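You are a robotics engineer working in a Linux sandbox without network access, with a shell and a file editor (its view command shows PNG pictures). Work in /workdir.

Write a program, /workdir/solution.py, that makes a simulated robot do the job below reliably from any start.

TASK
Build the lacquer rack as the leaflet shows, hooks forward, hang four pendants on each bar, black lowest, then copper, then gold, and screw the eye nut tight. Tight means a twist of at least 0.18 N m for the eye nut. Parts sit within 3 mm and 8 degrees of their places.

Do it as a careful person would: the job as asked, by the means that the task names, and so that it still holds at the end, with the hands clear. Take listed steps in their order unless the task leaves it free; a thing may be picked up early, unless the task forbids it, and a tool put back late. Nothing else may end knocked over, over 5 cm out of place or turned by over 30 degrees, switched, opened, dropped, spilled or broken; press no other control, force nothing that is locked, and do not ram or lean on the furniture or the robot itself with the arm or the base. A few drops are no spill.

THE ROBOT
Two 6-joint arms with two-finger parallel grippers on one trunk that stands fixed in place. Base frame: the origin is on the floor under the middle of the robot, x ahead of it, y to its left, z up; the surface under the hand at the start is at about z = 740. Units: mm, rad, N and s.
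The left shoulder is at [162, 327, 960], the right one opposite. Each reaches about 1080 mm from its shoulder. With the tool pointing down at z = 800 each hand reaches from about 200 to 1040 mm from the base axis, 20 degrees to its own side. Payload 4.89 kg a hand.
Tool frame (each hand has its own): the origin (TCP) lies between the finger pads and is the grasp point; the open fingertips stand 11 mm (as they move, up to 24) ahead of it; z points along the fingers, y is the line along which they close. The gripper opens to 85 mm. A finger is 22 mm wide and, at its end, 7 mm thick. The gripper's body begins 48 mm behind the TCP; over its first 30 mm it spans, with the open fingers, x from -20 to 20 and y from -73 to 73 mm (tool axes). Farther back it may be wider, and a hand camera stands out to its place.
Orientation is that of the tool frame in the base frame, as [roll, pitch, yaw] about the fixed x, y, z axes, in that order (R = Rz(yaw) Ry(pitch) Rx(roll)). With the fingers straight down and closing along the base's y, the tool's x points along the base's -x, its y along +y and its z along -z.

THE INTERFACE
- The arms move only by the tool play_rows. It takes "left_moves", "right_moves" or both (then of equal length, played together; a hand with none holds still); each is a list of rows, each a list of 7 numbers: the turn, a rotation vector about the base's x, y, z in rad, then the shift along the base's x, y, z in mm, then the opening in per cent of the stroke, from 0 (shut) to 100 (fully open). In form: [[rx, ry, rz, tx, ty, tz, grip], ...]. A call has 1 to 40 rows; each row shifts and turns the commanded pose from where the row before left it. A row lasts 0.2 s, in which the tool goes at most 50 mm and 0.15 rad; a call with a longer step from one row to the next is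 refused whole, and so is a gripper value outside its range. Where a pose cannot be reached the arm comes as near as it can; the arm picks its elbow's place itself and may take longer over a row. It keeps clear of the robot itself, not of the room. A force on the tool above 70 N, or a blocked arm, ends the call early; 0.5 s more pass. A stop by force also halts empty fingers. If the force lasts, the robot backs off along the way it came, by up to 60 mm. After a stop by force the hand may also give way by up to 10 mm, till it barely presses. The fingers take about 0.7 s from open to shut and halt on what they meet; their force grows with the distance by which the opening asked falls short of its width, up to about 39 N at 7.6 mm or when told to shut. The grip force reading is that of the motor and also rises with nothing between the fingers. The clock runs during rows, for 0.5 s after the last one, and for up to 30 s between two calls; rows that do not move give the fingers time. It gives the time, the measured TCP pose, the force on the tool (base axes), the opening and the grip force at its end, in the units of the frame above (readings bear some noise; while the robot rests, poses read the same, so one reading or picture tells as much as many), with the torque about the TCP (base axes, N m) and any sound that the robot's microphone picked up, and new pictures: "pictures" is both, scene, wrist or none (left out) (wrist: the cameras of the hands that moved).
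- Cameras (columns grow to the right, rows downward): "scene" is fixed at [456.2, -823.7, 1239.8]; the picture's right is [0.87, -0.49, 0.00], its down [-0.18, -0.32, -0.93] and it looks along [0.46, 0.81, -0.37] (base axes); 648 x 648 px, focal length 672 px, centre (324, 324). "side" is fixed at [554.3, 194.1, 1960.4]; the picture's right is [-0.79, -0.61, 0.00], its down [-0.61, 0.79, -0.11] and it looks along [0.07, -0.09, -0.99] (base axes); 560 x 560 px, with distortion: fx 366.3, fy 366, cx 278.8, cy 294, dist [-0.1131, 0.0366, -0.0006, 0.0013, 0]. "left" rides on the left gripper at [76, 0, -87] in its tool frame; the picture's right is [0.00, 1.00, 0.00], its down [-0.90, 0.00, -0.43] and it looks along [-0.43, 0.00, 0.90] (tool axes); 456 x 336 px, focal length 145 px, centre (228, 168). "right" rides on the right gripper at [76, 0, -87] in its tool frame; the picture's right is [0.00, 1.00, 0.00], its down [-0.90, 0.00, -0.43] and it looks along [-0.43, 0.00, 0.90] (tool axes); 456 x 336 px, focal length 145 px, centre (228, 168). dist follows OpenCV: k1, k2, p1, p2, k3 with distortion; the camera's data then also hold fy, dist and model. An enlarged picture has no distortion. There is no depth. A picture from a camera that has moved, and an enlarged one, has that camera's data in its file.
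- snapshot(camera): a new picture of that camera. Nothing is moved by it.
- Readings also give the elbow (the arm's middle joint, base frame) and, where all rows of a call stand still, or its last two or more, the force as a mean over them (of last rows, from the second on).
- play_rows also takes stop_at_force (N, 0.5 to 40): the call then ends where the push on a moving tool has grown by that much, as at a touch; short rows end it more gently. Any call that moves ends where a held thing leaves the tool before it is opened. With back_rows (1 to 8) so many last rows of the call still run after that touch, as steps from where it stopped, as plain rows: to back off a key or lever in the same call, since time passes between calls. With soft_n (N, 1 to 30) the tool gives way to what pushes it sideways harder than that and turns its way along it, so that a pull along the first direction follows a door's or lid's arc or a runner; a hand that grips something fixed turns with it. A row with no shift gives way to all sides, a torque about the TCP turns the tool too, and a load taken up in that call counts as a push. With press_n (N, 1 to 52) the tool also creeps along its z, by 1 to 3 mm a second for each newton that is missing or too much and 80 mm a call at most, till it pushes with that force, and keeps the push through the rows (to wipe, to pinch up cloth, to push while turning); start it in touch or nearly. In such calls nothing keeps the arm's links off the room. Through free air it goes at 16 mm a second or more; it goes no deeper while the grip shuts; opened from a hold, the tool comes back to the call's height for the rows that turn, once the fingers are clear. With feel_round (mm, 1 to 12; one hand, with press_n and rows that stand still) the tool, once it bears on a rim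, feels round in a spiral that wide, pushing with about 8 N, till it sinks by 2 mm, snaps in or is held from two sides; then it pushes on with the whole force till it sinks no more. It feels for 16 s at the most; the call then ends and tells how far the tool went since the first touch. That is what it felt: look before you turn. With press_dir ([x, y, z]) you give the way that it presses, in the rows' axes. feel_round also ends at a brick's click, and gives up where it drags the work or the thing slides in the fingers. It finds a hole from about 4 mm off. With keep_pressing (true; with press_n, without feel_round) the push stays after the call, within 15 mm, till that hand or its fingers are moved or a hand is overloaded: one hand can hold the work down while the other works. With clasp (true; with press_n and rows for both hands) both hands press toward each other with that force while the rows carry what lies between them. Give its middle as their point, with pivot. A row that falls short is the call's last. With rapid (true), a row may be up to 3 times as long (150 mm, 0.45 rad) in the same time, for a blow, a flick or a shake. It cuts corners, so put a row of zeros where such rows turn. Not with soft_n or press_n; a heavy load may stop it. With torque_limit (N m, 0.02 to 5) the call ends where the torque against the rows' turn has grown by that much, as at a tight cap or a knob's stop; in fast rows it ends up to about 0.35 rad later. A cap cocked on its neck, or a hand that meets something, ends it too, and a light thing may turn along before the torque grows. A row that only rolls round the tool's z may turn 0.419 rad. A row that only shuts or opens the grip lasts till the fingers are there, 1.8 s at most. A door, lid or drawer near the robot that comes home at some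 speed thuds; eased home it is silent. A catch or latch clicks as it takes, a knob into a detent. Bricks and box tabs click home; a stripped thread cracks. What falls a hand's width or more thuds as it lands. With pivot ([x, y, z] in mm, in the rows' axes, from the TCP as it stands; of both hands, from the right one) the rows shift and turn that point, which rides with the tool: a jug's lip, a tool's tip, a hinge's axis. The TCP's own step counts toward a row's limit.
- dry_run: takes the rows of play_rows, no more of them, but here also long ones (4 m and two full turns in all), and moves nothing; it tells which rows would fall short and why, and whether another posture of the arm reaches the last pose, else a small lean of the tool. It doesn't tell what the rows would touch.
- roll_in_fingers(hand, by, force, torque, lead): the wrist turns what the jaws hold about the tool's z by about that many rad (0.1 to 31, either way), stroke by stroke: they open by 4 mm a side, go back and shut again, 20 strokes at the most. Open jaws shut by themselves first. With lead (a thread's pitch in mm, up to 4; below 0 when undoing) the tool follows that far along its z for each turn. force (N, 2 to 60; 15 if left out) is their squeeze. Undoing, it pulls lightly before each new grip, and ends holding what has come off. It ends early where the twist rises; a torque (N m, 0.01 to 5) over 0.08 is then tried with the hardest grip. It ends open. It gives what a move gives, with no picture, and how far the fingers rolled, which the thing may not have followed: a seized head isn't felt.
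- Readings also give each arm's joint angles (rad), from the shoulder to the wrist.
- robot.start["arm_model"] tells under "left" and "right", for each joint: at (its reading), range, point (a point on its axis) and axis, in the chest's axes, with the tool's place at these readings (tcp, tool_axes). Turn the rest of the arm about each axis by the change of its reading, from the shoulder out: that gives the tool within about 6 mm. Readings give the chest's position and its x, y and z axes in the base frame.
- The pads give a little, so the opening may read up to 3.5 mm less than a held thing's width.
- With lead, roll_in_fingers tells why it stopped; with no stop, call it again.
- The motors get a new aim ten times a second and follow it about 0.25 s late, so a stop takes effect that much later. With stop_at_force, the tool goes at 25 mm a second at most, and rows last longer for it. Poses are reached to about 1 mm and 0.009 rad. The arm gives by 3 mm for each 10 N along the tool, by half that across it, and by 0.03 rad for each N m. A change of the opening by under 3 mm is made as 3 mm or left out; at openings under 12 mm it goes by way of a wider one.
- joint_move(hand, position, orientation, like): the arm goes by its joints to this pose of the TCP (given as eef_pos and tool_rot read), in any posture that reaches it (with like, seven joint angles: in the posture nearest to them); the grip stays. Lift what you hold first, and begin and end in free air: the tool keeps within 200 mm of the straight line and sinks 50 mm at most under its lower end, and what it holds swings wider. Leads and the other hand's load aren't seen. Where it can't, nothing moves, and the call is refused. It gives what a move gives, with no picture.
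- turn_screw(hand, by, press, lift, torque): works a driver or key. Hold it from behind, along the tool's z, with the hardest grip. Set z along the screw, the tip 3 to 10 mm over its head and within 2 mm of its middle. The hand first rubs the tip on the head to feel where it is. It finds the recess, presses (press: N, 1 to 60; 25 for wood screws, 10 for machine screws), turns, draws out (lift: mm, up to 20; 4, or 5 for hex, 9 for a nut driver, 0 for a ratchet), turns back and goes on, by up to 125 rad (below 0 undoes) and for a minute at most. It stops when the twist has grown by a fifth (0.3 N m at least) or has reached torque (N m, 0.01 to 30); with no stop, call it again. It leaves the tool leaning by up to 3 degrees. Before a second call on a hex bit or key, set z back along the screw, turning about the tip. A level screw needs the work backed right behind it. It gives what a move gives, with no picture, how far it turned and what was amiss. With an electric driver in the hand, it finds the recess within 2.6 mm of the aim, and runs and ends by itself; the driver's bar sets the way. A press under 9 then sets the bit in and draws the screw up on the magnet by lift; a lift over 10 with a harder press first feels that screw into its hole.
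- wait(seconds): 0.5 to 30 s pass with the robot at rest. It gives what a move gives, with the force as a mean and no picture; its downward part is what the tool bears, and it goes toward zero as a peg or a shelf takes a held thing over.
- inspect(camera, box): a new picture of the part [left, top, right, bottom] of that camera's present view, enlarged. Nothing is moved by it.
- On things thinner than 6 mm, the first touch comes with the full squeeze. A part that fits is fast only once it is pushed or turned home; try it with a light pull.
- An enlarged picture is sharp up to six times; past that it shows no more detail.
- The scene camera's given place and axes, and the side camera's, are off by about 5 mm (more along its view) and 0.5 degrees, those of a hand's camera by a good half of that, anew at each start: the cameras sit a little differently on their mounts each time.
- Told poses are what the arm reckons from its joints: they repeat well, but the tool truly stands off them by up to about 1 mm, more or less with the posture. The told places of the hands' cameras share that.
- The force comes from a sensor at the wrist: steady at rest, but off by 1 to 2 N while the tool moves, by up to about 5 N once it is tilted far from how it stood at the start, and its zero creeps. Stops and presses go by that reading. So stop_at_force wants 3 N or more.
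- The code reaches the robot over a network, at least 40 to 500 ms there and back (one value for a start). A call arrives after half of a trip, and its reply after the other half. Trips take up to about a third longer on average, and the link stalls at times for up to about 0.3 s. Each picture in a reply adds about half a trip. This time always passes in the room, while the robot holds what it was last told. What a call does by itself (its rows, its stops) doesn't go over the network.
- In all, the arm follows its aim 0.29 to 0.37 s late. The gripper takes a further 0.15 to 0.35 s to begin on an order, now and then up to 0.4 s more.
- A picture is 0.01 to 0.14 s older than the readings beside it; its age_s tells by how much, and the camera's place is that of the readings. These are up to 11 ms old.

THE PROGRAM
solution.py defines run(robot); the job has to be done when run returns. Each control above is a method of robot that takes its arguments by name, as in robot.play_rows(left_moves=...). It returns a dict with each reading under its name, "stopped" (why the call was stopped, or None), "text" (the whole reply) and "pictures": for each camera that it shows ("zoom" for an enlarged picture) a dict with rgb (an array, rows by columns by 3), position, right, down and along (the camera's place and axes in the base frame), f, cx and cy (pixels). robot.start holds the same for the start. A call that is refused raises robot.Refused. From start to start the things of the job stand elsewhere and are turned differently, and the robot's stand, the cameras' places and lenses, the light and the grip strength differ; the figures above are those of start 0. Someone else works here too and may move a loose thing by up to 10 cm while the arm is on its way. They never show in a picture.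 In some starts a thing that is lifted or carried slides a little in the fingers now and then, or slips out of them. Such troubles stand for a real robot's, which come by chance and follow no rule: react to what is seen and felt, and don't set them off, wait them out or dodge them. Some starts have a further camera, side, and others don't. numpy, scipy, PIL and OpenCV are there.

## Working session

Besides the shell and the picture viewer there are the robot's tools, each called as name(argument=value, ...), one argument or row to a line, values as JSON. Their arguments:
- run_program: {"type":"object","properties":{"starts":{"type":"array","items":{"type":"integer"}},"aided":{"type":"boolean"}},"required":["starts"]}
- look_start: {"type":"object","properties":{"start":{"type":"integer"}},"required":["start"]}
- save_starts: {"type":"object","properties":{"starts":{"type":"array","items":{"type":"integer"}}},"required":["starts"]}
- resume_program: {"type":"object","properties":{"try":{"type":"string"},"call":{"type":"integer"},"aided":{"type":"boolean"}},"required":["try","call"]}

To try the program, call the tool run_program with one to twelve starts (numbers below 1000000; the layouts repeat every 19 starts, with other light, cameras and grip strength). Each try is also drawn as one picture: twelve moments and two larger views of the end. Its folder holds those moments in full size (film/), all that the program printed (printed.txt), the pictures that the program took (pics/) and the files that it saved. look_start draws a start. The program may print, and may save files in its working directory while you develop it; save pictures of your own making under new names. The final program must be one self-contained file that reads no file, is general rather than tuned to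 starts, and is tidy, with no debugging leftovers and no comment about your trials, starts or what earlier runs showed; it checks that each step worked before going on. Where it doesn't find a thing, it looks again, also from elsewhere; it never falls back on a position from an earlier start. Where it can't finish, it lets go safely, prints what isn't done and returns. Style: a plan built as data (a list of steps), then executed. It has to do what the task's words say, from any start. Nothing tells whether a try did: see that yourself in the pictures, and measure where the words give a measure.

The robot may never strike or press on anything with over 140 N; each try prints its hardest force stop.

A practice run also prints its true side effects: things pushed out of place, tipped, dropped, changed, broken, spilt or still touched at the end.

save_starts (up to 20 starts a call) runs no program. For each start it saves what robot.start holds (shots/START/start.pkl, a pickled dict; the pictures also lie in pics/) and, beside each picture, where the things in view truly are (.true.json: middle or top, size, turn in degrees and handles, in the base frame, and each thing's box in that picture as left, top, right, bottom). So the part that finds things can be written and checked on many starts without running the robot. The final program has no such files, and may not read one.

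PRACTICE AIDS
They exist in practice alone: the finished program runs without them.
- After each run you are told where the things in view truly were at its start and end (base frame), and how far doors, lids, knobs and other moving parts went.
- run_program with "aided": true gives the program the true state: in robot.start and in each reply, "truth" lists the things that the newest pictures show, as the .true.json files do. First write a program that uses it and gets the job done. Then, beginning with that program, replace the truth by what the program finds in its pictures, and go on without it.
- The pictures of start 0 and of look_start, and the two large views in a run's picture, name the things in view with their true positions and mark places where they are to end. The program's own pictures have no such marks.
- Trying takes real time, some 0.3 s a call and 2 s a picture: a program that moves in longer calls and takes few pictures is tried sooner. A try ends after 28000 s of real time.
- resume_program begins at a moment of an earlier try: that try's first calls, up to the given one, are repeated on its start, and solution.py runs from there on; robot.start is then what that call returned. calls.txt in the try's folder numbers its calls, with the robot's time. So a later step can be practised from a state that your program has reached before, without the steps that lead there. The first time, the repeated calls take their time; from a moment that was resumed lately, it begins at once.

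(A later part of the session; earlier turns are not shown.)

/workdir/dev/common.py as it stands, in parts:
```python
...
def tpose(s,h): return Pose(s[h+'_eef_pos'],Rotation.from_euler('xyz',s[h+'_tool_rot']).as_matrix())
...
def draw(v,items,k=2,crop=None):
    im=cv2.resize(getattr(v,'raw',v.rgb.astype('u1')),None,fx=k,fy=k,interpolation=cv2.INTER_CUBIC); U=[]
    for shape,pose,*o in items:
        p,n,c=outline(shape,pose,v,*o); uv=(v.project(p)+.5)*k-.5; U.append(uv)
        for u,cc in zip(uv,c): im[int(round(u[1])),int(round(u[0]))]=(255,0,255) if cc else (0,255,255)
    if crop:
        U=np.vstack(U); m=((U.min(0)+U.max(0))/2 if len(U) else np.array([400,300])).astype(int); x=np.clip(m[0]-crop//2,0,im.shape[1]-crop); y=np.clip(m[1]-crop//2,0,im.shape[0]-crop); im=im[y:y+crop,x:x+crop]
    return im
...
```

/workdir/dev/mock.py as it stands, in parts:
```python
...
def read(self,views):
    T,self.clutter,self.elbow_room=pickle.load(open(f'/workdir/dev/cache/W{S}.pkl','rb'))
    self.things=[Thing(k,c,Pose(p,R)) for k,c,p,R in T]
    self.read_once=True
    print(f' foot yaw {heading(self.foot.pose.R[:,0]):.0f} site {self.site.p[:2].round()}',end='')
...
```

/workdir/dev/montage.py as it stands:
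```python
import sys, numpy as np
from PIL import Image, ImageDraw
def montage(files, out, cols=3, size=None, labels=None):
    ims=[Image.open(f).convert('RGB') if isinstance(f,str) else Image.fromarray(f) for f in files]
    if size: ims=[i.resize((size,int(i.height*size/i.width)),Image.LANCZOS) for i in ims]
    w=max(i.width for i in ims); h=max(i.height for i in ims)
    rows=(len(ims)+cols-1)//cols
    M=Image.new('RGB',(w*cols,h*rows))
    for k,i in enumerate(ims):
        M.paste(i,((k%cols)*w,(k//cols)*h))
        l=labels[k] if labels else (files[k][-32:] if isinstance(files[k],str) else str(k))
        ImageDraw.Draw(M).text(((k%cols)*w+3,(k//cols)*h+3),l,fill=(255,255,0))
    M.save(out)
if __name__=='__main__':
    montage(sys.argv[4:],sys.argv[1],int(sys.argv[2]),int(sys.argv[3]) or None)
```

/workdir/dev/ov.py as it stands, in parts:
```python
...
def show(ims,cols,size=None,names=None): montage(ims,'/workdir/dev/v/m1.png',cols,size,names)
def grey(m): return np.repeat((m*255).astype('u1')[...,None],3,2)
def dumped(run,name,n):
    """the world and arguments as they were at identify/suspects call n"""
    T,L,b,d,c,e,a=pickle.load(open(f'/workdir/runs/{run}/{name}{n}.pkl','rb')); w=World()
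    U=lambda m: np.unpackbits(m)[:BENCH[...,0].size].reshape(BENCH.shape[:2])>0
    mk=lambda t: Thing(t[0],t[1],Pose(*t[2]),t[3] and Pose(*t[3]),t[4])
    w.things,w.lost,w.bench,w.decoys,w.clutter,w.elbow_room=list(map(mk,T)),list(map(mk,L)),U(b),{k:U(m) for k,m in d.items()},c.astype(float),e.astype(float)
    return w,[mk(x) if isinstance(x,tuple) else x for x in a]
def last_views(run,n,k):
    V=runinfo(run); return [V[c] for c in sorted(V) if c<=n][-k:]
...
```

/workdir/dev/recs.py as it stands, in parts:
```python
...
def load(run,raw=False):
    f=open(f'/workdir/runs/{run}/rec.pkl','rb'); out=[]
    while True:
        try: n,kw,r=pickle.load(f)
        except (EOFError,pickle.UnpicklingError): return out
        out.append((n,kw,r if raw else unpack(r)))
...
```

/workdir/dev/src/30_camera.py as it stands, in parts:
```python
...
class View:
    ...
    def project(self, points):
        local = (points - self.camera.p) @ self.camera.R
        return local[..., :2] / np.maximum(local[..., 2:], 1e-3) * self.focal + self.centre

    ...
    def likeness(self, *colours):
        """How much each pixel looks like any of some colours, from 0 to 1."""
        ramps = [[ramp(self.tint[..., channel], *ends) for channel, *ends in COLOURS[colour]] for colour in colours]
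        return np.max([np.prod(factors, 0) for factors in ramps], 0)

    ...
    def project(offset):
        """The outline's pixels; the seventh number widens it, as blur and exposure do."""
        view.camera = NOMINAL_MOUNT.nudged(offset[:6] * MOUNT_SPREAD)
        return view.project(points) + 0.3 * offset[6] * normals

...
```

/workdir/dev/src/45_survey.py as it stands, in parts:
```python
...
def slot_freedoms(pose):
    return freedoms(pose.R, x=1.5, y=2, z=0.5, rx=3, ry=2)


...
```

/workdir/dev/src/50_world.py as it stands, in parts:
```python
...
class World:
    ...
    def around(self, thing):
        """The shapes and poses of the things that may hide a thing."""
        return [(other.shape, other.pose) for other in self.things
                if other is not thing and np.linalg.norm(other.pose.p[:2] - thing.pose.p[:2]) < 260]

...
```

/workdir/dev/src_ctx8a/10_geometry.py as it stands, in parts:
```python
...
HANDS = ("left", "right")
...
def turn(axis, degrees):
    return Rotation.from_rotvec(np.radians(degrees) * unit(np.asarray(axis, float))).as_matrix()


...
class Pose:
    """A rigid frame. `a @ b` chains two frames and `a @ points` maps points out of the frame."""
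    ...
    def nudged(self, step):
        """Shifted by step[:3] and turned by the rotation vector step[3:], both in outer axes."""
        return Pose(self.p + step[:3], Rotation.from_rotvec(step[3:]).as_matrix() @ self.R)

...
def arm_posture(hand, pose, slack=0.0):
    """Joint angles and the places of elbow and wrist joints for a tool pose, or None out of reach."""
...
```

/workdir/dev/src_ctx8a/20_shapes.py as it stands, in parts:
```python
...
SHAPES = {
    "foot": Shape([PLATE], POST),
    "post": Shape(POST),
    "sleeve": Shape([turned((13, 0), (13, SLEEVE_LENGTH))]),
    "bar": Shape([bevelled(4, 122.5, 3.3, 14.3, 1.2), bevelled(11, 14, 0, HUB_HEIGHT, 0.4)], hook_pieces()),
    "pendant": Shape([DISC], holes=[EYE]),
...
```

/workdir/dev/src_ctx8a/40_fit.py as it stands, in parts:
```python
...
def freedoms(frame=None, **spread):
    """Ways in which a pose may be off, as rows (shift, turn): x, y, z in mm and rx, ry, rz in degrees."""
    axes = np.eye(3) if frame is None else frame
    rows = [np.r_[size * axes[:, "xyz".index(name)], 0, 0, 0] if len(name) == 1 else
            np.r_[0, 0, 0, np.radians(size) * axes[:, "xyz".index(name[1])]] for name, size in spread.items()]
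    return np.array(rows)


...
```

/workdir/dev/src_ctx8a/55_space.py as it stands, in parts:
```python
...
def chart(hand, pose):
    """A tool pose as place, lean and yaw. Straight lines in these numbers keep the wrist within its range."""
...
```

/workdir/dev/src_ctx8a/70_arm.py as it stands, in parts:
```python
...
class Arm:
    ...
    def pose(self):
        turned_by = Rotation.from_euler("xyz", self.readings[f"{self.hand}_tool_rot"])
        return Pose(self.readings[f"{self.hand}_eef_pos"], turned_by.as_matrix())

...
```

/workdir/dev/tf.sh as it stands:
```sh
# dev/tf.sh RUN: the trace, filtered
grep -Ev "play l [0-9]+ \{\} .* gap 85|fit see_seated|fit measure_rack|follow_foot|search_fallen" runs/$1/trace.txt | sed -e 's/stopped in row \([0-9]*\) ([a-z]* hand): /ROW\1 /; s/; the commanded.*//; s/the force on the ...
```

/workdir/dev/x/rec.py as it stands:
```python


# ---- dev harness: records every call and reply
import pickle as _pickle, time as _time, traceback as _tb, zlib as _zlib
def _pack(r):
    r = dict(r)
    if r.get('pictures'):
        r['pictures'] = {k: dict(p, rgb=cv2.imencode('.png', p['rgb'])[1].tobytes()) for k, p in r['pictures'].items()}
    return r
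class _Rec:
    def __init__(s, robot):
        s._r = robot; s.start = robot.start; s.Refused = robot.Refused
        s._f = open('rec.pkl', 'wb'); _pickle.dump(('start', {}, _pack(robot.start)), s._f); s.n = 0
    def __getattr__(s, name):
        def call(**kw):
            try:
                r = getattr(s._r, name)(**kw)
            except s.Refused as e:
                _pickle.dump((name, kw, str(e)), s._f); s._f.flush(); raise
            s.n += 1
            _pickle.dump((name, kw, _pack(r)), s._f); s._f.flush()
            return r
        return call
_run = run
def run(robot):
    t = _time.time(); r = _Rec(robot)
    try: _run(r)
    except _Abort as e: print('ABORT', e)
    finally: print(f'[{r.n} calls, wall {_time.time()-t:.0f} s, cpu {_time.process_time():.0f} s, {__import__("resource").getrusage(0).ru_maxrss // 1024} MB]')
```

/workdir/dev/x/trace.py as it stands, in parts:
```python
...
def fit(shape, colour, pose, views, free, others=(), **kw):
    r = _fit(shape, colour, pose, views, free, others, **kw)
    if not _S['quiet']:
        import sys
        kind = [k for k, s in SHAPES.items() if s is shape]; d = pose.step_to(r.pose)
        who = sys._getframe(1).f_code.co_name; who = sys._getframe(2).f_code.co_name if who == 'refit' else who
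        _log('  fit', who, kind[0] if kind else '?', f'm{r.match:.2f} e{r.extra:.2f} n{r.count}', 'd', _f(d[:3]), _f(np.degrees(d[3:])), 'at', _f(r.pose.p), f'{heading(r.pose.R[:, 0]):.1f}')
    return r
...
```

```bash
cd /workdir && export OMP_NUM_THREADS=1 OPENBLAS_NUM_THREADS=1 && cat > /tmp/a9.py <<'E'
exec(open('/workdir/dev/common.py').read())
R=recs.load('023_start21',raw=True); P=None
for i in range(171,186):
    n,kw,r=R[i]
    if n!='play_rows': print(i,n); continue
    for h in HANDS:
        if h+'_moves' in kw:
            rows=np.array(kw[h+'_moves']); prev=next(x[2] for x in R[i-1::-1] if h+'_eef_pos' in x[2]); A=tpose(prev,h)
            for row in rows: A=A.nudged(np.r_[row[3:6],row[:3]])
            B=tpose(r,h); ik=arm_posture(h,A,.3)
            print(i,h[0],len(rows),'want',A.p.round(),np.degrees(chart(h,A)[3:]).round(),'got',B.p.round(),np.degrees(chart(h,B)[3:]).round(),'q',np.round(r[h+'_joint angles'],2),'ik',ik and ik[0])
print(R[181][2]['text'][:700]); print(R[181][2]['right_eef_pos'],R[181][2]['left_elbow'])
E
python3 /tmp/a9.py
```

```text
171 r 18 want [ 500. -410. 1050.] [ 0.  0. -0.] got [ 500. -410. 1050.] [ 0. -0.  0.] q [-0.29 -0.15  0.    1.95  1.8   1.57 -0.29] ik [-0.29 -0.15  1.95  1.8   1.57 -0.29]
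172 l 22 want [ 464. -416.  825.] [ -4. -43.  -6.] got [ 464. -415.  825.] [ -4. -43.  -6.] q [1.13 1.19 0.   0.8  2.44 2.19 0.88] ik [1.13 1.19 0.8  2.44 2.19 0.88]
173 inspect
174 l 8 want [ 515. -421.  770.] [ -5. -43.  -6.] got [ 515. -421.  770.] [ -4. -43.  -6.] q [1.08 1.35 0.   0.63 2.45 2.17 0.82] ik [1.08 1.35 0.63 2.46 2.17 0.82]
175 l 1 want [ 515. -421.  770.] [ -4. -43.  -6.] got [ 515. -421.  770.] [ -5. -43.  -6.] q [1.08 1.35 0.   0.63 2.46 2.17 0.82] ik [1.08 1.35 0.62 2.45 2.17 0.83]
176 l 28 want [ 455. -450.  782.] [   0.  -53. -180.] got [ 456. -451.  782.] [  -0.  -52. -180.] q [ 1.19  1.45  0.    0.44  2.34  2.4  -2.15] ik [ 1.19  1.45  0.45  2.35  2.4  -2.15]
177 l 2 want [ 455. -450.  761.] [   0.  -53. -180.] got [ 455. -450.  764.] [   0.  -53. -180.] q [ 1.19  1.49  0.    0.42  2.36  2.41 -2.15] ik [ 1.19  1.49  0.42  2.36  2.4  -2.15]
178 l 2 want [ 455. -450.  764.] [   0.  -53. -180.] got [ 455. -450.  764.] [   0.  -53. -180.] q [ 1.19  1.49  0.    0.42  2.36  2.41 -2.15] ik [ 1.19  1.49  0.42  2.36  2.41 -2.15]
179 l 1 want [ 455. -450.  764.] [   0.  -53. -180.] got [ 455. -451.  762.] [   0.  -53. -180.] q [ 1.19  1.49  0.    0.41  2.35  2.4  -2.15] ik [ 1.19  1.49  0.42  2.36  2.41 -2.15]
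180 l 3 want [ 396. -451.  808.] [   0.  -53. -180.] got [ 420. -450.  789.] [   0.  -53. -180.] q [ 1.23  1.4   0.    0.54  2.35  2.42 -2.1 ] ik [ 1.26  1.34  0.59  2.32  2.43 -2.06]
181 l 2 want [ 396. -451.  808.] [   0.  -53. -180.] got [ 420. -450.  788.] [   0.  -53. -180.] q [ 1.23  1.4   0.    0.54  2.34  2.42 -2.1 ] ik [ 1.26  1.34  0.59  2.32  2.43 -2.06]
182 l 30 want [ 500.  410. 1050.] [ 0.  0. -0.] got [ 421. -449.  790.] [   0.  -53. -180.] q [ 1.23  1.39  0.    0.55  2.35  2.42 -2.1 ] ik [-0.29 -0.15  1.95  1.8   1.57 -0.29]
183 l 28 want [ 500.  410. 1050.] [ 0.  0. -0.] got [ 421. -449.  790.] [   0.  -53. -180.] q [ 1.23  1.39  0.    0.55  2.35  2.42 -2.1 ] ik [-0.29 -0.15  1.95  1.8   1.57 -0.29]
184 l 30 want [ 500.  410. 1050.] [ 0.  0. -0.] got [ 421. -449.  790.] [   0.  -53. -180.] q [ 1.23  1.39  0.    0.55  2.35  2.42 -2.1 ] ik [-0.29 -0.15  1.95  1.8   1.57 -0.29]
185 l 28 want [ 500.  410. 1050.] [0. 0. 0.] got [ 421. -449.  790.] [   0.  -53. -180.] q [ 1.23  1.39  0.    0.55  2.35  2.42 -2.1 ] ik [-0.29 -0.15  1.95  1.8   1.57 -0.29]
time: 478.1
left_eef_pos: [420.5, -449.6, 788.5]
left_tool_rot: [-3.134, -0.92, -0.005]
left_contact_force: [-1.2, -0.6, 0.7]
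left_ft_torque: [0.12, -0.11, 0.03]
left_finger_gap: 46.5
left_gripper_force: 0.0
left_joint angles: [1.229, 1.395, 0.0, 0.539, 2.344, 2.419, -2.101]
left_elbow: [194.0, 23.1, 1034.0]
left hand out of reach, approached as far as the arm can: row 1 (row 1: the arm would meet the other arm; short by 31.0 mm and 0.0 rad)
right_eef_pos: [499.9, -410.2, 1050.0]
right_tool_rot: [3.138, 0.003, -3.136]
right_contact_force: [0.9, -0.1, 0.3]
right_ft_torque: [-0.01, 0.11, -0.01]
right_finger_gap: 85.2
right_gripper_force: 0.0
right_joint angles: [-0.29, -0.15, 0.0, 1.95, 1.801,
[499.9, -410.2, 1050.0] [194.0, 23.1, 1034.0]
```

```bash
cd /workdir && ls runs/023_start21/film | tail -3; bash dev/tf.sh 023_start26 | grep -E "PICK|TROUBLE|EXAMINE|->|best_spin|suspects" | sed -n '/black pendant/,$p' | cut -c1-170 | head -24
```

```text
09_310s.png
10_418s.png
11_490s.png
[168 457s] PICK black pendant (555,135,770) left w50 lean15>0 s3 -> (479,-36,800) up (0.00,0.00,1.00)
[174 474s] TROUBLE ROW4 the held thing left the tool
[212 531s] suspects black (555,135,770)up(0.00,0.00,1.00) black (553,134,765)up(0.00,0.00,1.00) black (712,235,742)up(1.00,0.00,0.00) black (830,235,742)up(1.00,0.00,0.00
[212 531s] EXAMINE black (555,135,770)up(0.00,0.00,1.00)
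[219 563s] best_spin m0.70/0.64 n291 at (554.4,133.9,768.7) up(-0.01,0.42,-0.91)
[219 563s] best_spin m0.68/0.62 n292 at (554.5,133.9,769.4) up(-0.00,0.05,-1.00)
[219 563s]   -> black (555,134,765)up(0.00,0.05,-1.00)
[219 563s] PICK nut (680,-119,740) right w26 lean0>-135 s12 -> (650,-150,740) up (0.00,-0.00,1.00)
[229 599s] EXAMINE nut(650,-150,749)up(0.00,-0.00,1.00)
[235 615s] best_spin m0.90/0.86 n476 at (650.1,-150.7,740.2) up(-0.00,-0.00,1.00)
[235 615s]   -> nut(650,-151,749)up(-0.00,0.00,1.00)
[235 615s] PICK nut (650,-151,740) right w26 lean20>-14 s10 -> (650,-150,740) up (0.00,-0.00,1.00)
[244 653s] EXAMINE nut(650,-150,749)up(0.00,-0.00,1.00)
[250 670s] best_spin m0.90/0.85 n474 at (650.4,-150.1,740.5) up(-0.01,0.00,1.00)
[250 670s]   -> nut(650,-150,749)up(0.00,0.00,1.00)
[250 670s] PICK black pendant (663,135,770) left w50 lean15>0 s2 -> (479,-36,800) up (0.00,0.00,1.00)
[262 713s] PICK black pendant (590,-275,770) right w50 lean15>0 s2 -> (481,-111,800) up (0.00,0.00,1.00)
[274 737s] PICK black pendant (698,-275,770) right w50 lean15>0 s8 -> (477,39,800) up (0.00,0.00,1.00)
[285 760s] TROUBLE no grip on the black pendant is free
[321 815s] TROUBLE no grip on the black pendant is free
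[357 873s] TROUBLE no grip on the black pendant is free
[393 932s] TROUBLE no grip on the black pendant is free
[429 990s] TROUBLE no grip on the black pendant is free
[465 1048s] TROUBLE no grip on the black pendant is free
```

```bash
cd /workdir && export OMP_NUM_THREADS=1 OPENBLAS_NUM_THREADS=1 && grep -n "best_spin" runs/021_start10/trace.txt | head -3 | cut -c1-140; cat > /tmp/a10.py <<'E'
exec(open('/workdir/dev/ov.py').read())
ims=[]
run,c='023_start26',219
V=last_views(run,c,3); w,(s,)=dumped(run,'identify',c); pose=Pose((554.5,134,770),s.pose.R); others=w.around(s)
for v in V:
    m=v.project(pose.p).astype(int); cut=lambda im: cv2.resize(im[max(m[1]-70,0):m[1]+70,max(m[0]-70,0):m[0]+70],(300,300))
    ims+=[cut(v.raw),cut(draw(v,[(SHAPES['pendant'],pose,others)],1)),cut(grey(v.likeness('black')))]
for spin in range(0,360,45):
    r=fit(SHAPES['pendant'],'black',pose@Pose(R=turn(X,spin)),V,np.vstack([slot_freedoms(pose),freedoms(pose.R,rx=8)]),others); print(spin,round(r.match,2),r.count,r.pose.R[2].round(2))
show(ims,3,300)
E
python3 /tmp/a10.py
```

```text
31:[62 119s] best_spin m0.95 n749 at (578.1,-178.6,739.9) up(0.03,-0.00,1.00)
41:[77 176s] best_spin m0.88 n417 at (589.6,-359.4,739.6) up(-0.00,-0.00,1.00)
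89:[164 372s] best_spin m0.68 n422 at (614.1,-23.0,740.5) up(0.00,-0.00,1.00)
0 0.61 328 [-0.01 -0.04  1.  ]
45 0.62 335 [-0.01  0.7   0.71]
90 0.61 334 [-0.01  1.    0.01]
135 0.59 282 [-0.02  0.71 -0.7 ]
180 0.67 293 [-0.01  0.03 -1.  ]
225 0.62 272 [-0.01 -0.71 -0.7 ]
270 0.63 335 [-0.01 -1.   -0.04]
315 0.57 305 [-0.01 -0.71  0.71]
```

View /workdir/dev/v/m1.png

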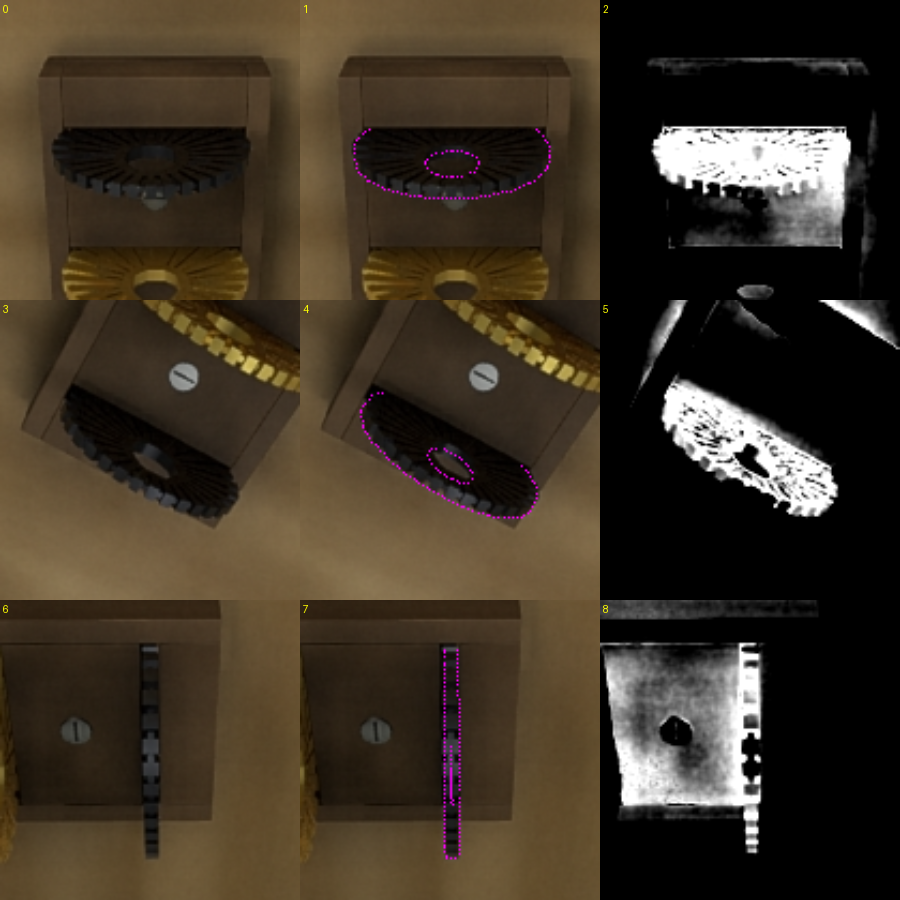

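```bash
cd /workdir; wc -l dev/src/*.py; cat dev/build.sh; ls dev dev/x; ps aux | grep -c "free -m"
```

```text
    16 dev/src/00_head.py
   110 dev/src/10_geometry.py
   168 dev/src/20_shapes.py
   173 dev/src/30_camera.py
   115 dev/src/40_fit.py
   192 dev/src/45_survey.py
   235 dev/src/50_world.py
   148 dev/src/55_space.py
   258 dev/src/60_moves.py
   106 dev/src/70_arm.py
   490 dev/src/80_job.py
  2011 total
cd /workdir; if [ "$1" = final ]; then cat dev/src/*.py > solution.py; else cat dev/src/*.py dev/x/trace.py dev/x/rec.py "$@" > solution.py; fi; python3 -c "import ast;ast.parse(open('/workdir/solution.py').read())"; wc -l solution.py
dev:
S.pkl
build.sh
cache
cache_old
calfit.py
call.py
common.py
dry.py
ed.py
faults.py
mkworld.py
mock.py
mockall.sh
montage.py
ov.py
pic.py
recs.py
rect.py
src
src_ctx4
src_ctx5
src_ctx7a
src_ctx8a
t_search.py
t_world.py
tf.sh
tp.sh
tr.sh
v
vc.py
vlog.py
x

dev/x:
e1.py
e2.py
e3.py
e4.py
e5.py
e6.py
e7.py
e8.py
fault.py
lib.py
lib2.py
rec.py
survey_only.py
trace.py
1
```

```bash
cd /workdir; cat dev/src/00_head.py dev/src/10_geometry.py dev/src/20_shapes.py dev/src/30_camera.py
```

```text
"""Builds the lacquer rack."""
import collections
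import contextlib
import functools
import heapq
import itertools
import math
from dataclasses import dataclass, replace

import cv2
import numpy as np
from scipy import ndimage
from scipy.spatial import ConvexHull, cKDTree
from scipy.spatial.transform import Rotation
from scipy.stats import qmc

# ---------------------------------------------------------------- geometry

TABLE = 740.0
X, Y, Z = np.eye(3)
HANDS = ("left", "right")
SIDE = {"left": 1.0, "right": -1.0}
OTHER = {"left": "right", "right": "left"}


def vec(*values):
    return np.array(values, float)


def unit(v):
    return v / np.linalg.norm(v, axis=-1, keepdims=True)


def turn(axis, degrees):
    return Rotation.from_rotvec(np.radians(degrees) * unit(np.asarray(axis, float))).as_matrix()


def angle(a, b):
    """The angle between two directions, in degrees."""
    return float(np.degrees(np.arccos(np.clip(unit(a) @ unit(b), -1, 1))))


def heading(v):
    return float(np.degrees(np.arctan2(v[1], v[0])))


def wrap(degrees):
    return (degrees + 180) % 360 - 180


def tool(yaw=0.0, lean=0.0, roll=0.0):
    """Fingers down and leaning towards the heading `yaw`; with no roll the camera is underneath."""
    return turn(Z, yaw) @ turn(Y, -lean) @ np.diag([-1.0, 1.0, -1.0]) @ turn(Z, roll)


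class Pose:
    """A rigid frame. `a @ b` chains two frames and `a @ points` maps points out of the frame."""

    def __init__(self, p=(0, 0, 0), R=None):
        self.p = np.array(p, float)
        self.R = np.eye(3) if R is None else np.array(R, float)

    def __matmul__(self, other):
        if isinstance(other, Pose):
            return Pose(self.p + self.R @ other.p, self.R @ other.R)
        return np.asarray(other, float) @ self.R.T + self.p

    def __add__(self, shift):
        return Pose(self.p + shift, self.R)

    def inverse(self):
        return Pose(-self.R.T @ self.p, self.R.T)

    def nudged(self, step):
        """Shifted by step[:3] and turned by the rotation vector step[3:], both in outer axes."""
        return Pose(self.p + step[:3], Rotation.from_rotvec(step[3:]).as_matrix() @ self.R)

    def step_to(self, other):
        return np.r_[other.p - self.p, Rotation.from_matrix(other.R @ self.R.T).as_rotvec()]


def flat(x, y, yaw=0.0, z=TABLE):
    return Pose((x, y, z), turn(Z, yaw))


# ---------------------------------------------------------------- the arms

UPPER_ARM, FOREARM, WRIST_SIDE, WRIST_STEP, HAND_LENGTH = 425.0, 392.0, 134.0, 100.0, 242.1
ARM_BASE = {hand: vec(60, 420 * SIDE[hand], 960) for hand in HANDS}
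TRUNK_FRONT, TRUNK_SIDE = 150.0, 330.0
JOINT_LOW = vec(-2.85, -1.55, 0.22, -1.05, 0.35, -2.95)
JOINT_HIGH = vec(2.85, 1.85, 2.75, 4.65, 2.79, 2.95)


def arm_posture(hand, pose, slack=0.0):
    """Joint angles and the places of elbow and wrist joints for a tool pose, or None out of reach."""
    mirror = vec(1, -SIDE[hand], 1)
    base = ARM_BASE["right"]
    along, across = pose.R[:, 2] * mirror, pose.R[:, 0] * mirror
    wrist = pose.p * mirror - HAND_LENGTH * along - base
    radius = math.hypot(wrist[0], wrist[1])
    if radius < 2 * WRIST_SIDE:
        return None
    q1 = math.atan2(wrist[1], wrist[0]) - math.asin(WRIST_SIDE / radius)
    out, side = vec(math.cos(q1), math.sin(q1), 0), vec(-math.sin(q1), math.cos(q1), 0)
    q5 = math.acos(min(1, max(-1, along @ side)))
    pitch = math.atan2(-along @ out, -along[2])
    step = math.cos(pitch) * out - math.sin(pitch) * Z
    knee = wrist - WRIST_STEP * step
    far, high = knee @ out, knee[2]
    bend = (far ** 2 + high ** 2 - UPPER_ARM ** 2 - FOREARM ** 2) / (2 * UPPER_ARM * FOREARM)
    if abs(bend) > 1:
        return None
    q3 = math.acos(bend)
    q2 = math.atan2(far, high) - math.atan2(FOREARM * math.sin(q3), UPPER_ARM + FOREARM * bend)
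    q6 = math.atan2(np.cross(step, along) @ across, -step @ across)
    joints = vec(q1, q2, q3, q2 + q3 - pitch, q5, q6)
    if (joints < JOINT_LOW - slack).any() or (joints > JOINT_HIGH + slack).any():
        return None
    elbow = UPPER_ARM * (math.sin(q2) * out + math.cos(q2) * Z)
    return joints, (np.array([elbow, knee - WRIST_SIDE * side, knee, wrist]) + base) * mirror


def fingertip(gap):
    """How far the fingertips stand ahead of the TCP at an opening."""
    return math.sqrt(57.1 ** 2 - (gap / 2 - 4.9) ** 2) - 32.3


# ---------------------------------------------------------------- shapes

def box(xs, ys, zs):
    return np.array([(x, y, z) for x in xs for y in ys for z in zs], float)


def bevelled(x, y, low, high, bevel):
    """A box round the z axis with its edges taken off."""
    return np.vstack([box((a - x, x - a), (b - y, y - b), (low + c, high - c)) for a, b, c in bevel * (1 - np.eye(3))])


def circle(radius, z=0.0, count=20):
    a = np.arange(count) * 2 * np.pi / count
    return np.c_[radius * np.cos(a), radius * np.sin(a), np.full(count, z)]


def turned(*profile):
    """A body of revolution about z from (radius, height) pairs."""
    return np.vstack([circle(radius, z) for radius, z in profile])


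class Piece:
    """A convex body, given by its corners."""

    def __init__(self, corners):
        hull = ConvexHull(corners)
        self.corners = corners[hull.vertices]
        self.faces = corners[hull.simplices]
        self.planes = np.unique(hull.equations.round(4), axis=0)
        # Each edge, with the planes of the two faces that meet in it.
        face, corner = np.nonzero(hull.neighbors > np.arange(len(hull.neighbors))[:, None])
        self.edges = corners[hull.simplices[face[:, None], (corner[:, None] + (1, 2)) % 3]]
        self.sides = hull.equations[np.c_[face, hull.neighbors[face, corner]]]
        self.middle = (self.corners.min(0) + self.corners.max(0)) / 2
        self.radius = np.linalg.norm(self.corners - self.middle, axis=1).max()

    def distance(self, points):
        """A lower bound of each point's distance from the body, below zero inside it."""
        return (points @ self.planes[:, :3].T + self.planes[:, 3]).max(-1)

    def crosses(self, eye, points, reach):
        """Whether the lines from `eye` to `reach` times as far as each point pass through the body."""
        slope = (points - eye) @ self.planes[:, :3].T
        meet = -(self.planes[:, :3] @ eye + self.planes[:, 3]) / np.where(slope == 0, 1e-12, slope)
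        enter = np.where(slope < 0, meet, 0).max(1)
        leave = np.where(slope >= 0, meet, reach).min(1)
        return enter < np.minimum(leave, reach)

    def contour(self, eye):
        """The edges that bound the body as seen from `eye`."""
        facing = self.sides @ np.r_[eye, 1] > 0
        return self.edges[facing[:, 0] != facing[:, 1]]

    def skin(self, spacing):
        points = []
        for face in self.faces:
            n = int(np.linalg.norm(face - face[[1, 2, 0]], axis=1).max() / spacing * 1.5) + 1
            i, j = np.triu_indices(n + 1)
            points.append(np.c_[i, j - i, n - j] / n @ face)
        return np.vstack(points)


def thin_out(points, spacing):
    return points[np.unique(np.round(points / spacing).astype(int), axis=0, return_index=True)[1]]


class Shape:
    """Convex pieces of one colour, further pieces of other colours, and the rims of through holes."""

    def __init__(self, coloured, other=(), holes=()):
        self.coloured = [Piece(c) for c in coloured]
        self.pieces = self.coloured + [Piece(c) for c in other]
        self.holes = holes
        self.corners = np.vstack([piece.corners for piece in self.pieces])
        self.low = np.array([piece.corners.min(0) for piece in self.pieces])
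        self.high = np.array([piece.corners.max(0) for piece in self.pieces])

    def distance(self, points, limit=20.0):
        """A lower bound of the distance to the nearest of the points, told up to a limit."""
        points = points[((points > self.low.min(0) - limit) & (points < self.high.max(0) + limit)).all(1)]
        for piece, low, high in zip(self.pieces, self.low, self.high):
            if limit <= 0 or not len(points):
                break
            near = points[((points > low - limit) & (points < high + limit)).all(1)]
            if len(near):
                limit = min(limit, piece.distance(near).min())
        return limit

    def skin(self):
        return thin_out(np.vstack([piece.skin(3.0) for piece in self.pieces]), 3.0)

    def hides(self, pose, eye, points, reach=1.0):
        back = pose.inverse()
        eye, points = back @ eye, back @ points
        rays, hidden = unit(points - eye), np.zeros(len(points), bool)
        for piece in self.pieces:
            to_middle = piece.middle - eye
            near = to_middle @ to_middle - (rays @ to_middle) ** 2 < piece.radius ** 2
            if near.any():
                hidden[near] |= piece.crosses(eye, points[near], reach)
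        return hidden


# Every part's frame has x forward and z up, as the part sits in the finished rack.
PLATE_TOP, POST_TOP, STUD_TOP = 16.0, 224.0, 238.0
SLEEVE_LENGTH, HUB_HEIGHT = 54.0, 16.0
HOOKS = (-37.5, 37.5, -112.5, 112.5)   # in an order that keeps a bar balanced
HOOK_LINE = ((4, 10), (10, 10), (19, 2.7), (33, 14))
PENDANT_RADIUS, EYE_HEIGHT = 25.0, 8.0
HUNG = vec(19.8, 0, -10)
SLOTS = np.arange(-90.0, 91, 36)
SLOT_HEIGHT = 30.0
NUT_RADIUS, RING_RADIUS, RING_WIRE, RING_HEIGHT = 13.0, 13.5, 2.65, 28.8


def hook_pieces():
    return [np.vstack([box([x], (y - 2.5, y + 2.5), (z - 1.2, z + 1.2)) for x, z in ends])
            for y in HOOKS for ends in zip(HOOK_LINE, HOOK_LINE[1:])]


def ring_pieces():
    wire = circle(RING_WIRE, count=10) + (0, RING_RADIUS, 0)
    cuts = [wire @ turn(X, a).T + RING_HEIGHT * Z for a in np.arange(-60, 241, 25)]
    return [np.vstack(pair) for pair in zip(cuts, cuts[1:])]


DISC = turned((PENDANT_RADIUS - 0.4, -1.5), (PENDANT_RADIUS - 0.4, 1.5))[:, [2, 0, 1]]
EYE = (circle(1.0, count=12) * (6.6, 8.0, 0))[:, [2, 0, 1]] + EYE_HEIGHT * Z
PLATE = box((-30, 80), (-80, 80), (0.5, PLATE_TOP - 0.5))
STAND = box((-106, 106), (-30, 30), (0, 20))
POST = [np.vstack([box((-4, 4), (-8, 8), (PLATE_TOP, POST_TOP - 7)), box((-3, 3), (-3, 3), [POST_TOP])]),
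        turned((3, POST_TOP), (3, STUD_TOP))]
SHAPES = {
    "foot": Shape([PLATE], POST),
    "post": Shape(POST),
    "sleeve": Shape([turned((13, 0), (13, SLEEVE_LENGTH))]),
    "bar": Shape([bevelled(4, 122.5, 3.3, 14.3, 1.2), bevelled(11, 14, 0, HUB_HEIGHT, 0.4)], hook_pieces()),
    "pendant": Shape([DISC], holes=[EYE]),
    "nut": Shape([turned((NUT_RADIUS, 0), (NUT_RADIUS, 13.3), (9.5, 17))] + ring_pieces()),
    "stand": Shape([STAND]),
    "stocked stand": Shape([STAND], [DISC + (x, 0, SLOT_HEIGHT) for x in SLOTS]),
}


@functools.lru_cache(maxsize=None)
def hand_shape(gap):
    """The gripper with its camera at an opening, in the tool frame."""
    inner, tip = gap / 2, fingertip(gap)
    elbow_y, elbow_z = np.interp(gap, (0, 85), (55.5, 62.0)), np.interp(gap, (0, 42, 85), (-64.0, -75.0, -88.0))
    finger = [
        np.vstack([box((-11, 11), (inner, inner + 7), (tip - 37.5, tip - 3)), box((-8, 8), (inner, inner + 7), [tip])]),
        np.vstack([box((-8, 8), (inner + 7, inner + 10), [tip - 5]), box((-13.5, 13.5), (inner + 2, inner + 15), [tip - 34])]),
        np.vstack([box((-13.5, 13.5), (inner + 2, inner + 15), [tip - 34]),
                   box((-13.5, 13.5), (inner + 2, inner + 32), (tip - 47, tip - 56))]),
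        np.vstack([box((-19.5, 19.5), (inner + 2, inner + 14), (tip - 39, tip - 50)), box((-19.5, 19.5), (7, 20), (-72, -84))]),
        np.vstack([box((-13.5, 13.5), (inner + 20, inner + 32), (tip - 47, tip - 56)),
                   box((-13.5, 13.5), (elbow_y - 7, elbow_y + 7), (elbow_z - 7, elbow_z + 7))]),
        np.vstack([box((-13.5, 13.5), (elbow_y - 7, elbow_y + 7), (elbow_z - 7, elbow_z + 7)),
                   box((-13.5, 13.5), (24, 37), (-77, -91))]),
    ]
    body = [np.vstack([box((-14, 14), (-15, 15), [-48]), box((-30, 30), (-38, 38), (-76, -103))]),
            turned((38.5, -100), (40, -150)),
            box((-56, -30), (-16, 16), (-121, -82))]
    camera = [box((-14, 14), (-15, 15), (-30, -1)) @ turn(Y, -25.5).T + (76, 0, -87), box((30, 90), (-15, 15), (-128, -106))]
    return Shape(finger + [c * (1, -1, 1) for c in finger] + body, camera)


# ---------------------------------------------------------------- the hand cameras

PICTURE_SIZE, FOCAL_LENGTH = vec(456, 336), 145.2
NOMINAL_MOUNT = Pose((76.3, 0, -87.1), unit(np.array([[0, 1, 0], [-0.9028, 0, -0.43], [-0.43, 0, 0.9028]])).T)
MOUNT_SPREAD = vec(2.5, 2.5, 2.5, 0.005, 0.005, 0.005)
# Stretches of the open gripper's outline as its camera sees it (one side, tool frame).
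GRIPPER_OUTLINE = np.array([
    [[10.9, 42.47, 7.6], [11.1, 48.11, 7.67]], [[-2.65, 41.91, 9.1], [8.22, 41.66, 8.53]],
    [[-9.09, 41.95, -24.59], [-8.3, 41.57, 3.71]], [[14.12, 46.82, 1.45], [14.15, 46.82, -3.68]],
    [[10.46, 53.24, -8.19], [10.51, 53.27, -24.43]], [[19.78, 16.54, -64.41], [19.57, 29.49, -49.26]],
    [[14.17, 7.9, -50.71], [14.03, 13.88, -50.64]], [[14.05, 1.67, -52.2], [14.21, 6.58, -50.96]],
    [[12.5, 16.03, -52.54], [12.85, 18.78, -54.21]], [[12.7, 19.44, -54.58], [12.44, 21.42, -56.4]]])

RED, YELLOW, LIGHT = range(3)
# A colour is a product of ramps (channel, value that counts for nothing, value that counts in full).
COLOURS = {
    "wood": [(RED, -0.09, -0.05), (RED, 0.10, 0.06), (YELLOW, -0.17, -0.11), (YELLOW, 0.17, 0.11), (LIGHT, -0.9, -0.6)],
    "green": [(RED, -0.2, -0.5), (YELLOW, -0.35, -0.15)],
    "slate": [(RED, -0.08, -0.17), (RED, -0.5, -0.38), (YELLOW, -0.18, -0.32), (YELLOW, -0.75, -0.55), (LIGHT, 0.15, -0.1)],
    "white": [(RED, -0.38, -0.28), (YELLOW, -0.08, -0.22), (YELLOW, -0.65, -0.48), (LIGHT, -0.8, -0.3)],
    "steel": [(RED, -0.5, -0.38), (RED, 0.0, -0.08), (YELLOW, -0.05, -0.18)],
    "gold": [(RED, -0.25, -0.12), (RED, 0.3, 0.17), (YELLOW, 0.08, 0.3)],
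    "copper": [(RED, 0.12, 0.3)],
    "black": [(LIGHT, -0.75, -1.15), (RED, 0.25, 0.12), (YELLOW, 0.2, 0.05)],
    "grey": [(RED, -0.03, -0.12), (RED, -0.5, -0.38), (YELLOW, -0.12, -0.28), (YELLOW, -0.8, -0.62), (LIGHT, 0.25, 0.0)],
    "salmon": [(RED, 0.06, 0.16), (LIGHT, -0.1, 0.1)],
    "glare": [(RED, -0.3, -0.2), (YELLOW, -0.25, -0.15), (LIGHT, 0.2, 0.32)],
    "brown": [(RED, -0.06, 0.02), (YELLOW, -0.35, -0.2), (LIGHT, -0.3, -0.6)],
}
# Glossy lacquer that faces the light takes on other colours.
SHEENS = {"black": ("grey",), "copper": ("salmon", "glare"), "gold": ("glare",)}


def shades(colour):
    """The sets of colours that a thing of a colour may show."""
    return [(colour,)] + [(colour, *SHEENS.get(colour, ()))] * (colour in SHEENS)


def sample(image, pixels):
    """The image between its pixels; `pixels` has any shape that ends in (column, row)."""
    spots = pixels.reshape(-1, 2).astype(np.float32)
    rows = np.resize(spots, (len(spots) // 1024 + 1, 1024, 2))
    values = cv2.remap(image, rows, None, cv2.INTER_LINEAR, borderMode=cv2.BORDER_REPLICATE)
    return values.reshape(-1, *image.shape[2:])[:len(spots)].reshape(*pixels.shape[:-1], *image.shape[2:])


def ramp(value, low, high):
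    return np.clip((value - low) / (high - low), 0, 1)


@functools.lru_cache(maxsize=None)
def scatter(dimensions, count):
    """Evenly spread points in a ball of radius 2.5, the first at its middle."""
    points = qmc.Halton(dimensions, scramble=False).random(count * 2 ** max(dimensions - 2, 1)) * 2 - 1
    return 2.5 * np.vstack([np.zeros(dimensions), points[np.linalg.norm(points, axis=1) < 1][:count]])


def log_colours(rgb):
    """Redness, yellowness and brightness, as logarithms."""
    red, green, blue = np.log(np.moveaxis(rgb, -1, 0) + 5)
    return np.stack([red - green, green - blue, (red + green + blue) / 3], -1)


class View:
    """One picture of a hand camera, with the camera's frame and the hand that stands in its way."""

    def __init__(self, picture, camera, hand_pose=None, gap=85, bench=None):
        self.rgb = cv2.GaussianBlur(picture["rgb"].astype(np.float32), (0, 0), 0.6)
        self.focal = picture["f"]
        self.centre = vec(picture["cx"], picture["cy"]) - 0.5
        self.camera, self.hand_pose, self.hand, self.bench = camera, hand_pose, hand_shape(round(gap)), bench

    def project(self, points):
        local = (points - self.camera.p) @ self.camera.R
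        return local[..., :2] / np.maximum(local[..., 2:], 1e-3) * self.focal + self.centre

    def frames(self, pixels, border=1.0):
        return ((pixels >= border) & (pixels <= PICTURE_SIZE - 1 - border)).all(-1)

    def behind_hand(self, points):
        back = self.hand_pose.inverse()
        eye, points = back @ self.camera.p, back @ points
        return np.any([piece.crosses(eye, points, 0.99) for piece in self.hand.coloured], 0)

    def tint(self):
        """Each pixel's colour against that of the bare bench."""
        colours = log_colours(self.rgb) - self.bench.astype(np.float32)
        glare = self.rgb[..., :2] > 243
        colours[..., :2] = np.where(glare & (self.rgb[..., 2:] < 225), np.maximum(colours[..., :2], 0), colours[..., :2])
        wood = (np.abs(colours) < (0.06, 0.12, 0.8)).all(-1)
        if wood.mean() > 0.1:
            colours[..., 2] -= np.median(colours[wood, 2])
        return colours

    def likeness(self, *colours):
        """How much each pixel looks like any of some colours, from 0 to 1."""
        ramps = [[ramp(self.tint[..., channel], *ends) for channel, *ends in COLOURS[colour]] for colour in colours]
        return np.max([np.prod(factors, 0) for factors in ramps], 0)

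    def silhouette(self, bodies, grow):
        """A mask of convex bodies, each given by its corners, grown by some pixels."""
        mask = np.zeros(self.rgb.shape[:2], np.float32)
        for corners in bodies:
            if ((corners - self.camera.p) @ self.camera.R[:, 2]).min() > 1:
                pixels = np.clip(self.project(corners), -9000, 9000)
                cv2.fillConvexPoly(mask, cv2.convexHull(pixels.round().astype(np.int32)), 1.0)
        return cv2.dilate(mask, np.ones((2 * grow + 1, 2 * grow + 1), np.uint8))

    def depths(self, points):
        """For each pixel, the distance of the farthest of some points near it, or zero."""
        pixels, picture = self.project(points), np.zeros(self.rgb.shape[:2], np.float32)
        inside = self.frames(pixels)
        np.maximum.at(picture, tuple(np.rint(pixels[inside]).astype(int).T[::-1]), np.linalg.norm(points[inside] - self.camera.p, axis=1))
        return cv2.dilate(picture, np.ones((9, 9), np.uint8))

    def hand_mask(self):
        return self.silhouette([self.hand_pose @ piece.corners for piece in self.hand.coloured], 2)

    def shows(self, points):
        """Pixels of far points, and whether each is in the picture and clear of the hand."""
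        pixels = self.project(points)
        return pixels, self.frames(pixels) & (sample(self.hand_mask, pixels) < 0.5)


def calibrate_mount(picture):
    """The camera's place on the hand, from the outline of the open gripper, and the share of it that was seen."""
    points, tangents = [], []
    for mirror in (1, -1):
        for a, b in GRIPPER_OUTLINE * (1, mirror, 1):
            n = max(3, int(np.linalg.norm(b - a) / 1.5))
            points.append(a + (np.arange(n)[:, None] + 0.5) / n * (b - a))
            tangents.append(np.tile(unit(b - a) * mirror, (n, 1)))
    points, tangents = np.vstack(points), np.vstack(tangents)
    view = View(picture, NOMINAL_MOUNT)
    grey = view.rgb.mean(2)
    normals = unit(view.project(points + 0.01 * tangents) - view.project(points))[:, ::-1] * (1, -1)

    def project(offset):
        """The outline's pixels; the seventh number widens it, as blur and exposure do."""
        view.camera = NOMINAL_MOUNT.nudged(offset[:6] * MOUNT_SPREAD)
        return view.project(points) + 0.3 * offset[6] * normals

    def contrast(offset, width):
        pixels = project(offset)
        outside, inside = sample(grey, pixels + width * normals), sample(grey, pixels - width * normals)
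        return np.minimum((outside - inside) / (outside + inside + 20), 0.35).mean()

    offset = np.zeros(7)
    for spread, width in ((1.3, 7), (0.3, 3)):
        trials = offset + spread * scatter(3, 1200) @ np.eye(3, 7)
        offset = max(trials, key=lambda trial: contrast(trial, width))
    for reach in (6, 4, 2.5, 2, 1.5):
        pixels = project(offset)
        steps = np.arange(-reach - 1, reach + 1.01, 0.25)
        profile = sample(grey, pixels[:, None] + steps[:, None] * normals[:, None])
        rise, steps = profile[:, 8:] - profile[:, :-8], steps[4:-4]
        strength = rise / (profile[:, 8:] + profile[:, :-8] + 20)
        rise = rise * (np.abs(steps - steps[strength.argmax(1), None]) <= 1.51)
        peak = np.maximum(rise - rise.max(1, keepdims=True) / 2, 0)
        edges = pixels + normals * (peak @ steps / (peak.sum(1) + 1e-9))[:, None]
        trust = ramp(strength.max(1), 0.05, 0.18)
        for _ in range(4):
            miss, *others = [((project(offset + d) - edges) * normals).sum(1) for d in 1e-3 * np.eye(8, 7, -1)]
            slopes = (np.array(others) - miss).T / 1e-3
            weights = trust / (1 + (3 * miss / reach) ** 2) ** 2 * (2 / reach) ** 2
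            offset = offset - np.linalg.solve(slopes.T @ (slopes * weights[:, None]) + np.eye(7),
                                              slopes.T @ (weights * miss) + offset)
    return NOMINAL_MOUNT.nudged(offset[:6] * MOUNT_SPREAD), float(np.mean(trust * (np.abs(miss) < 1)))
```

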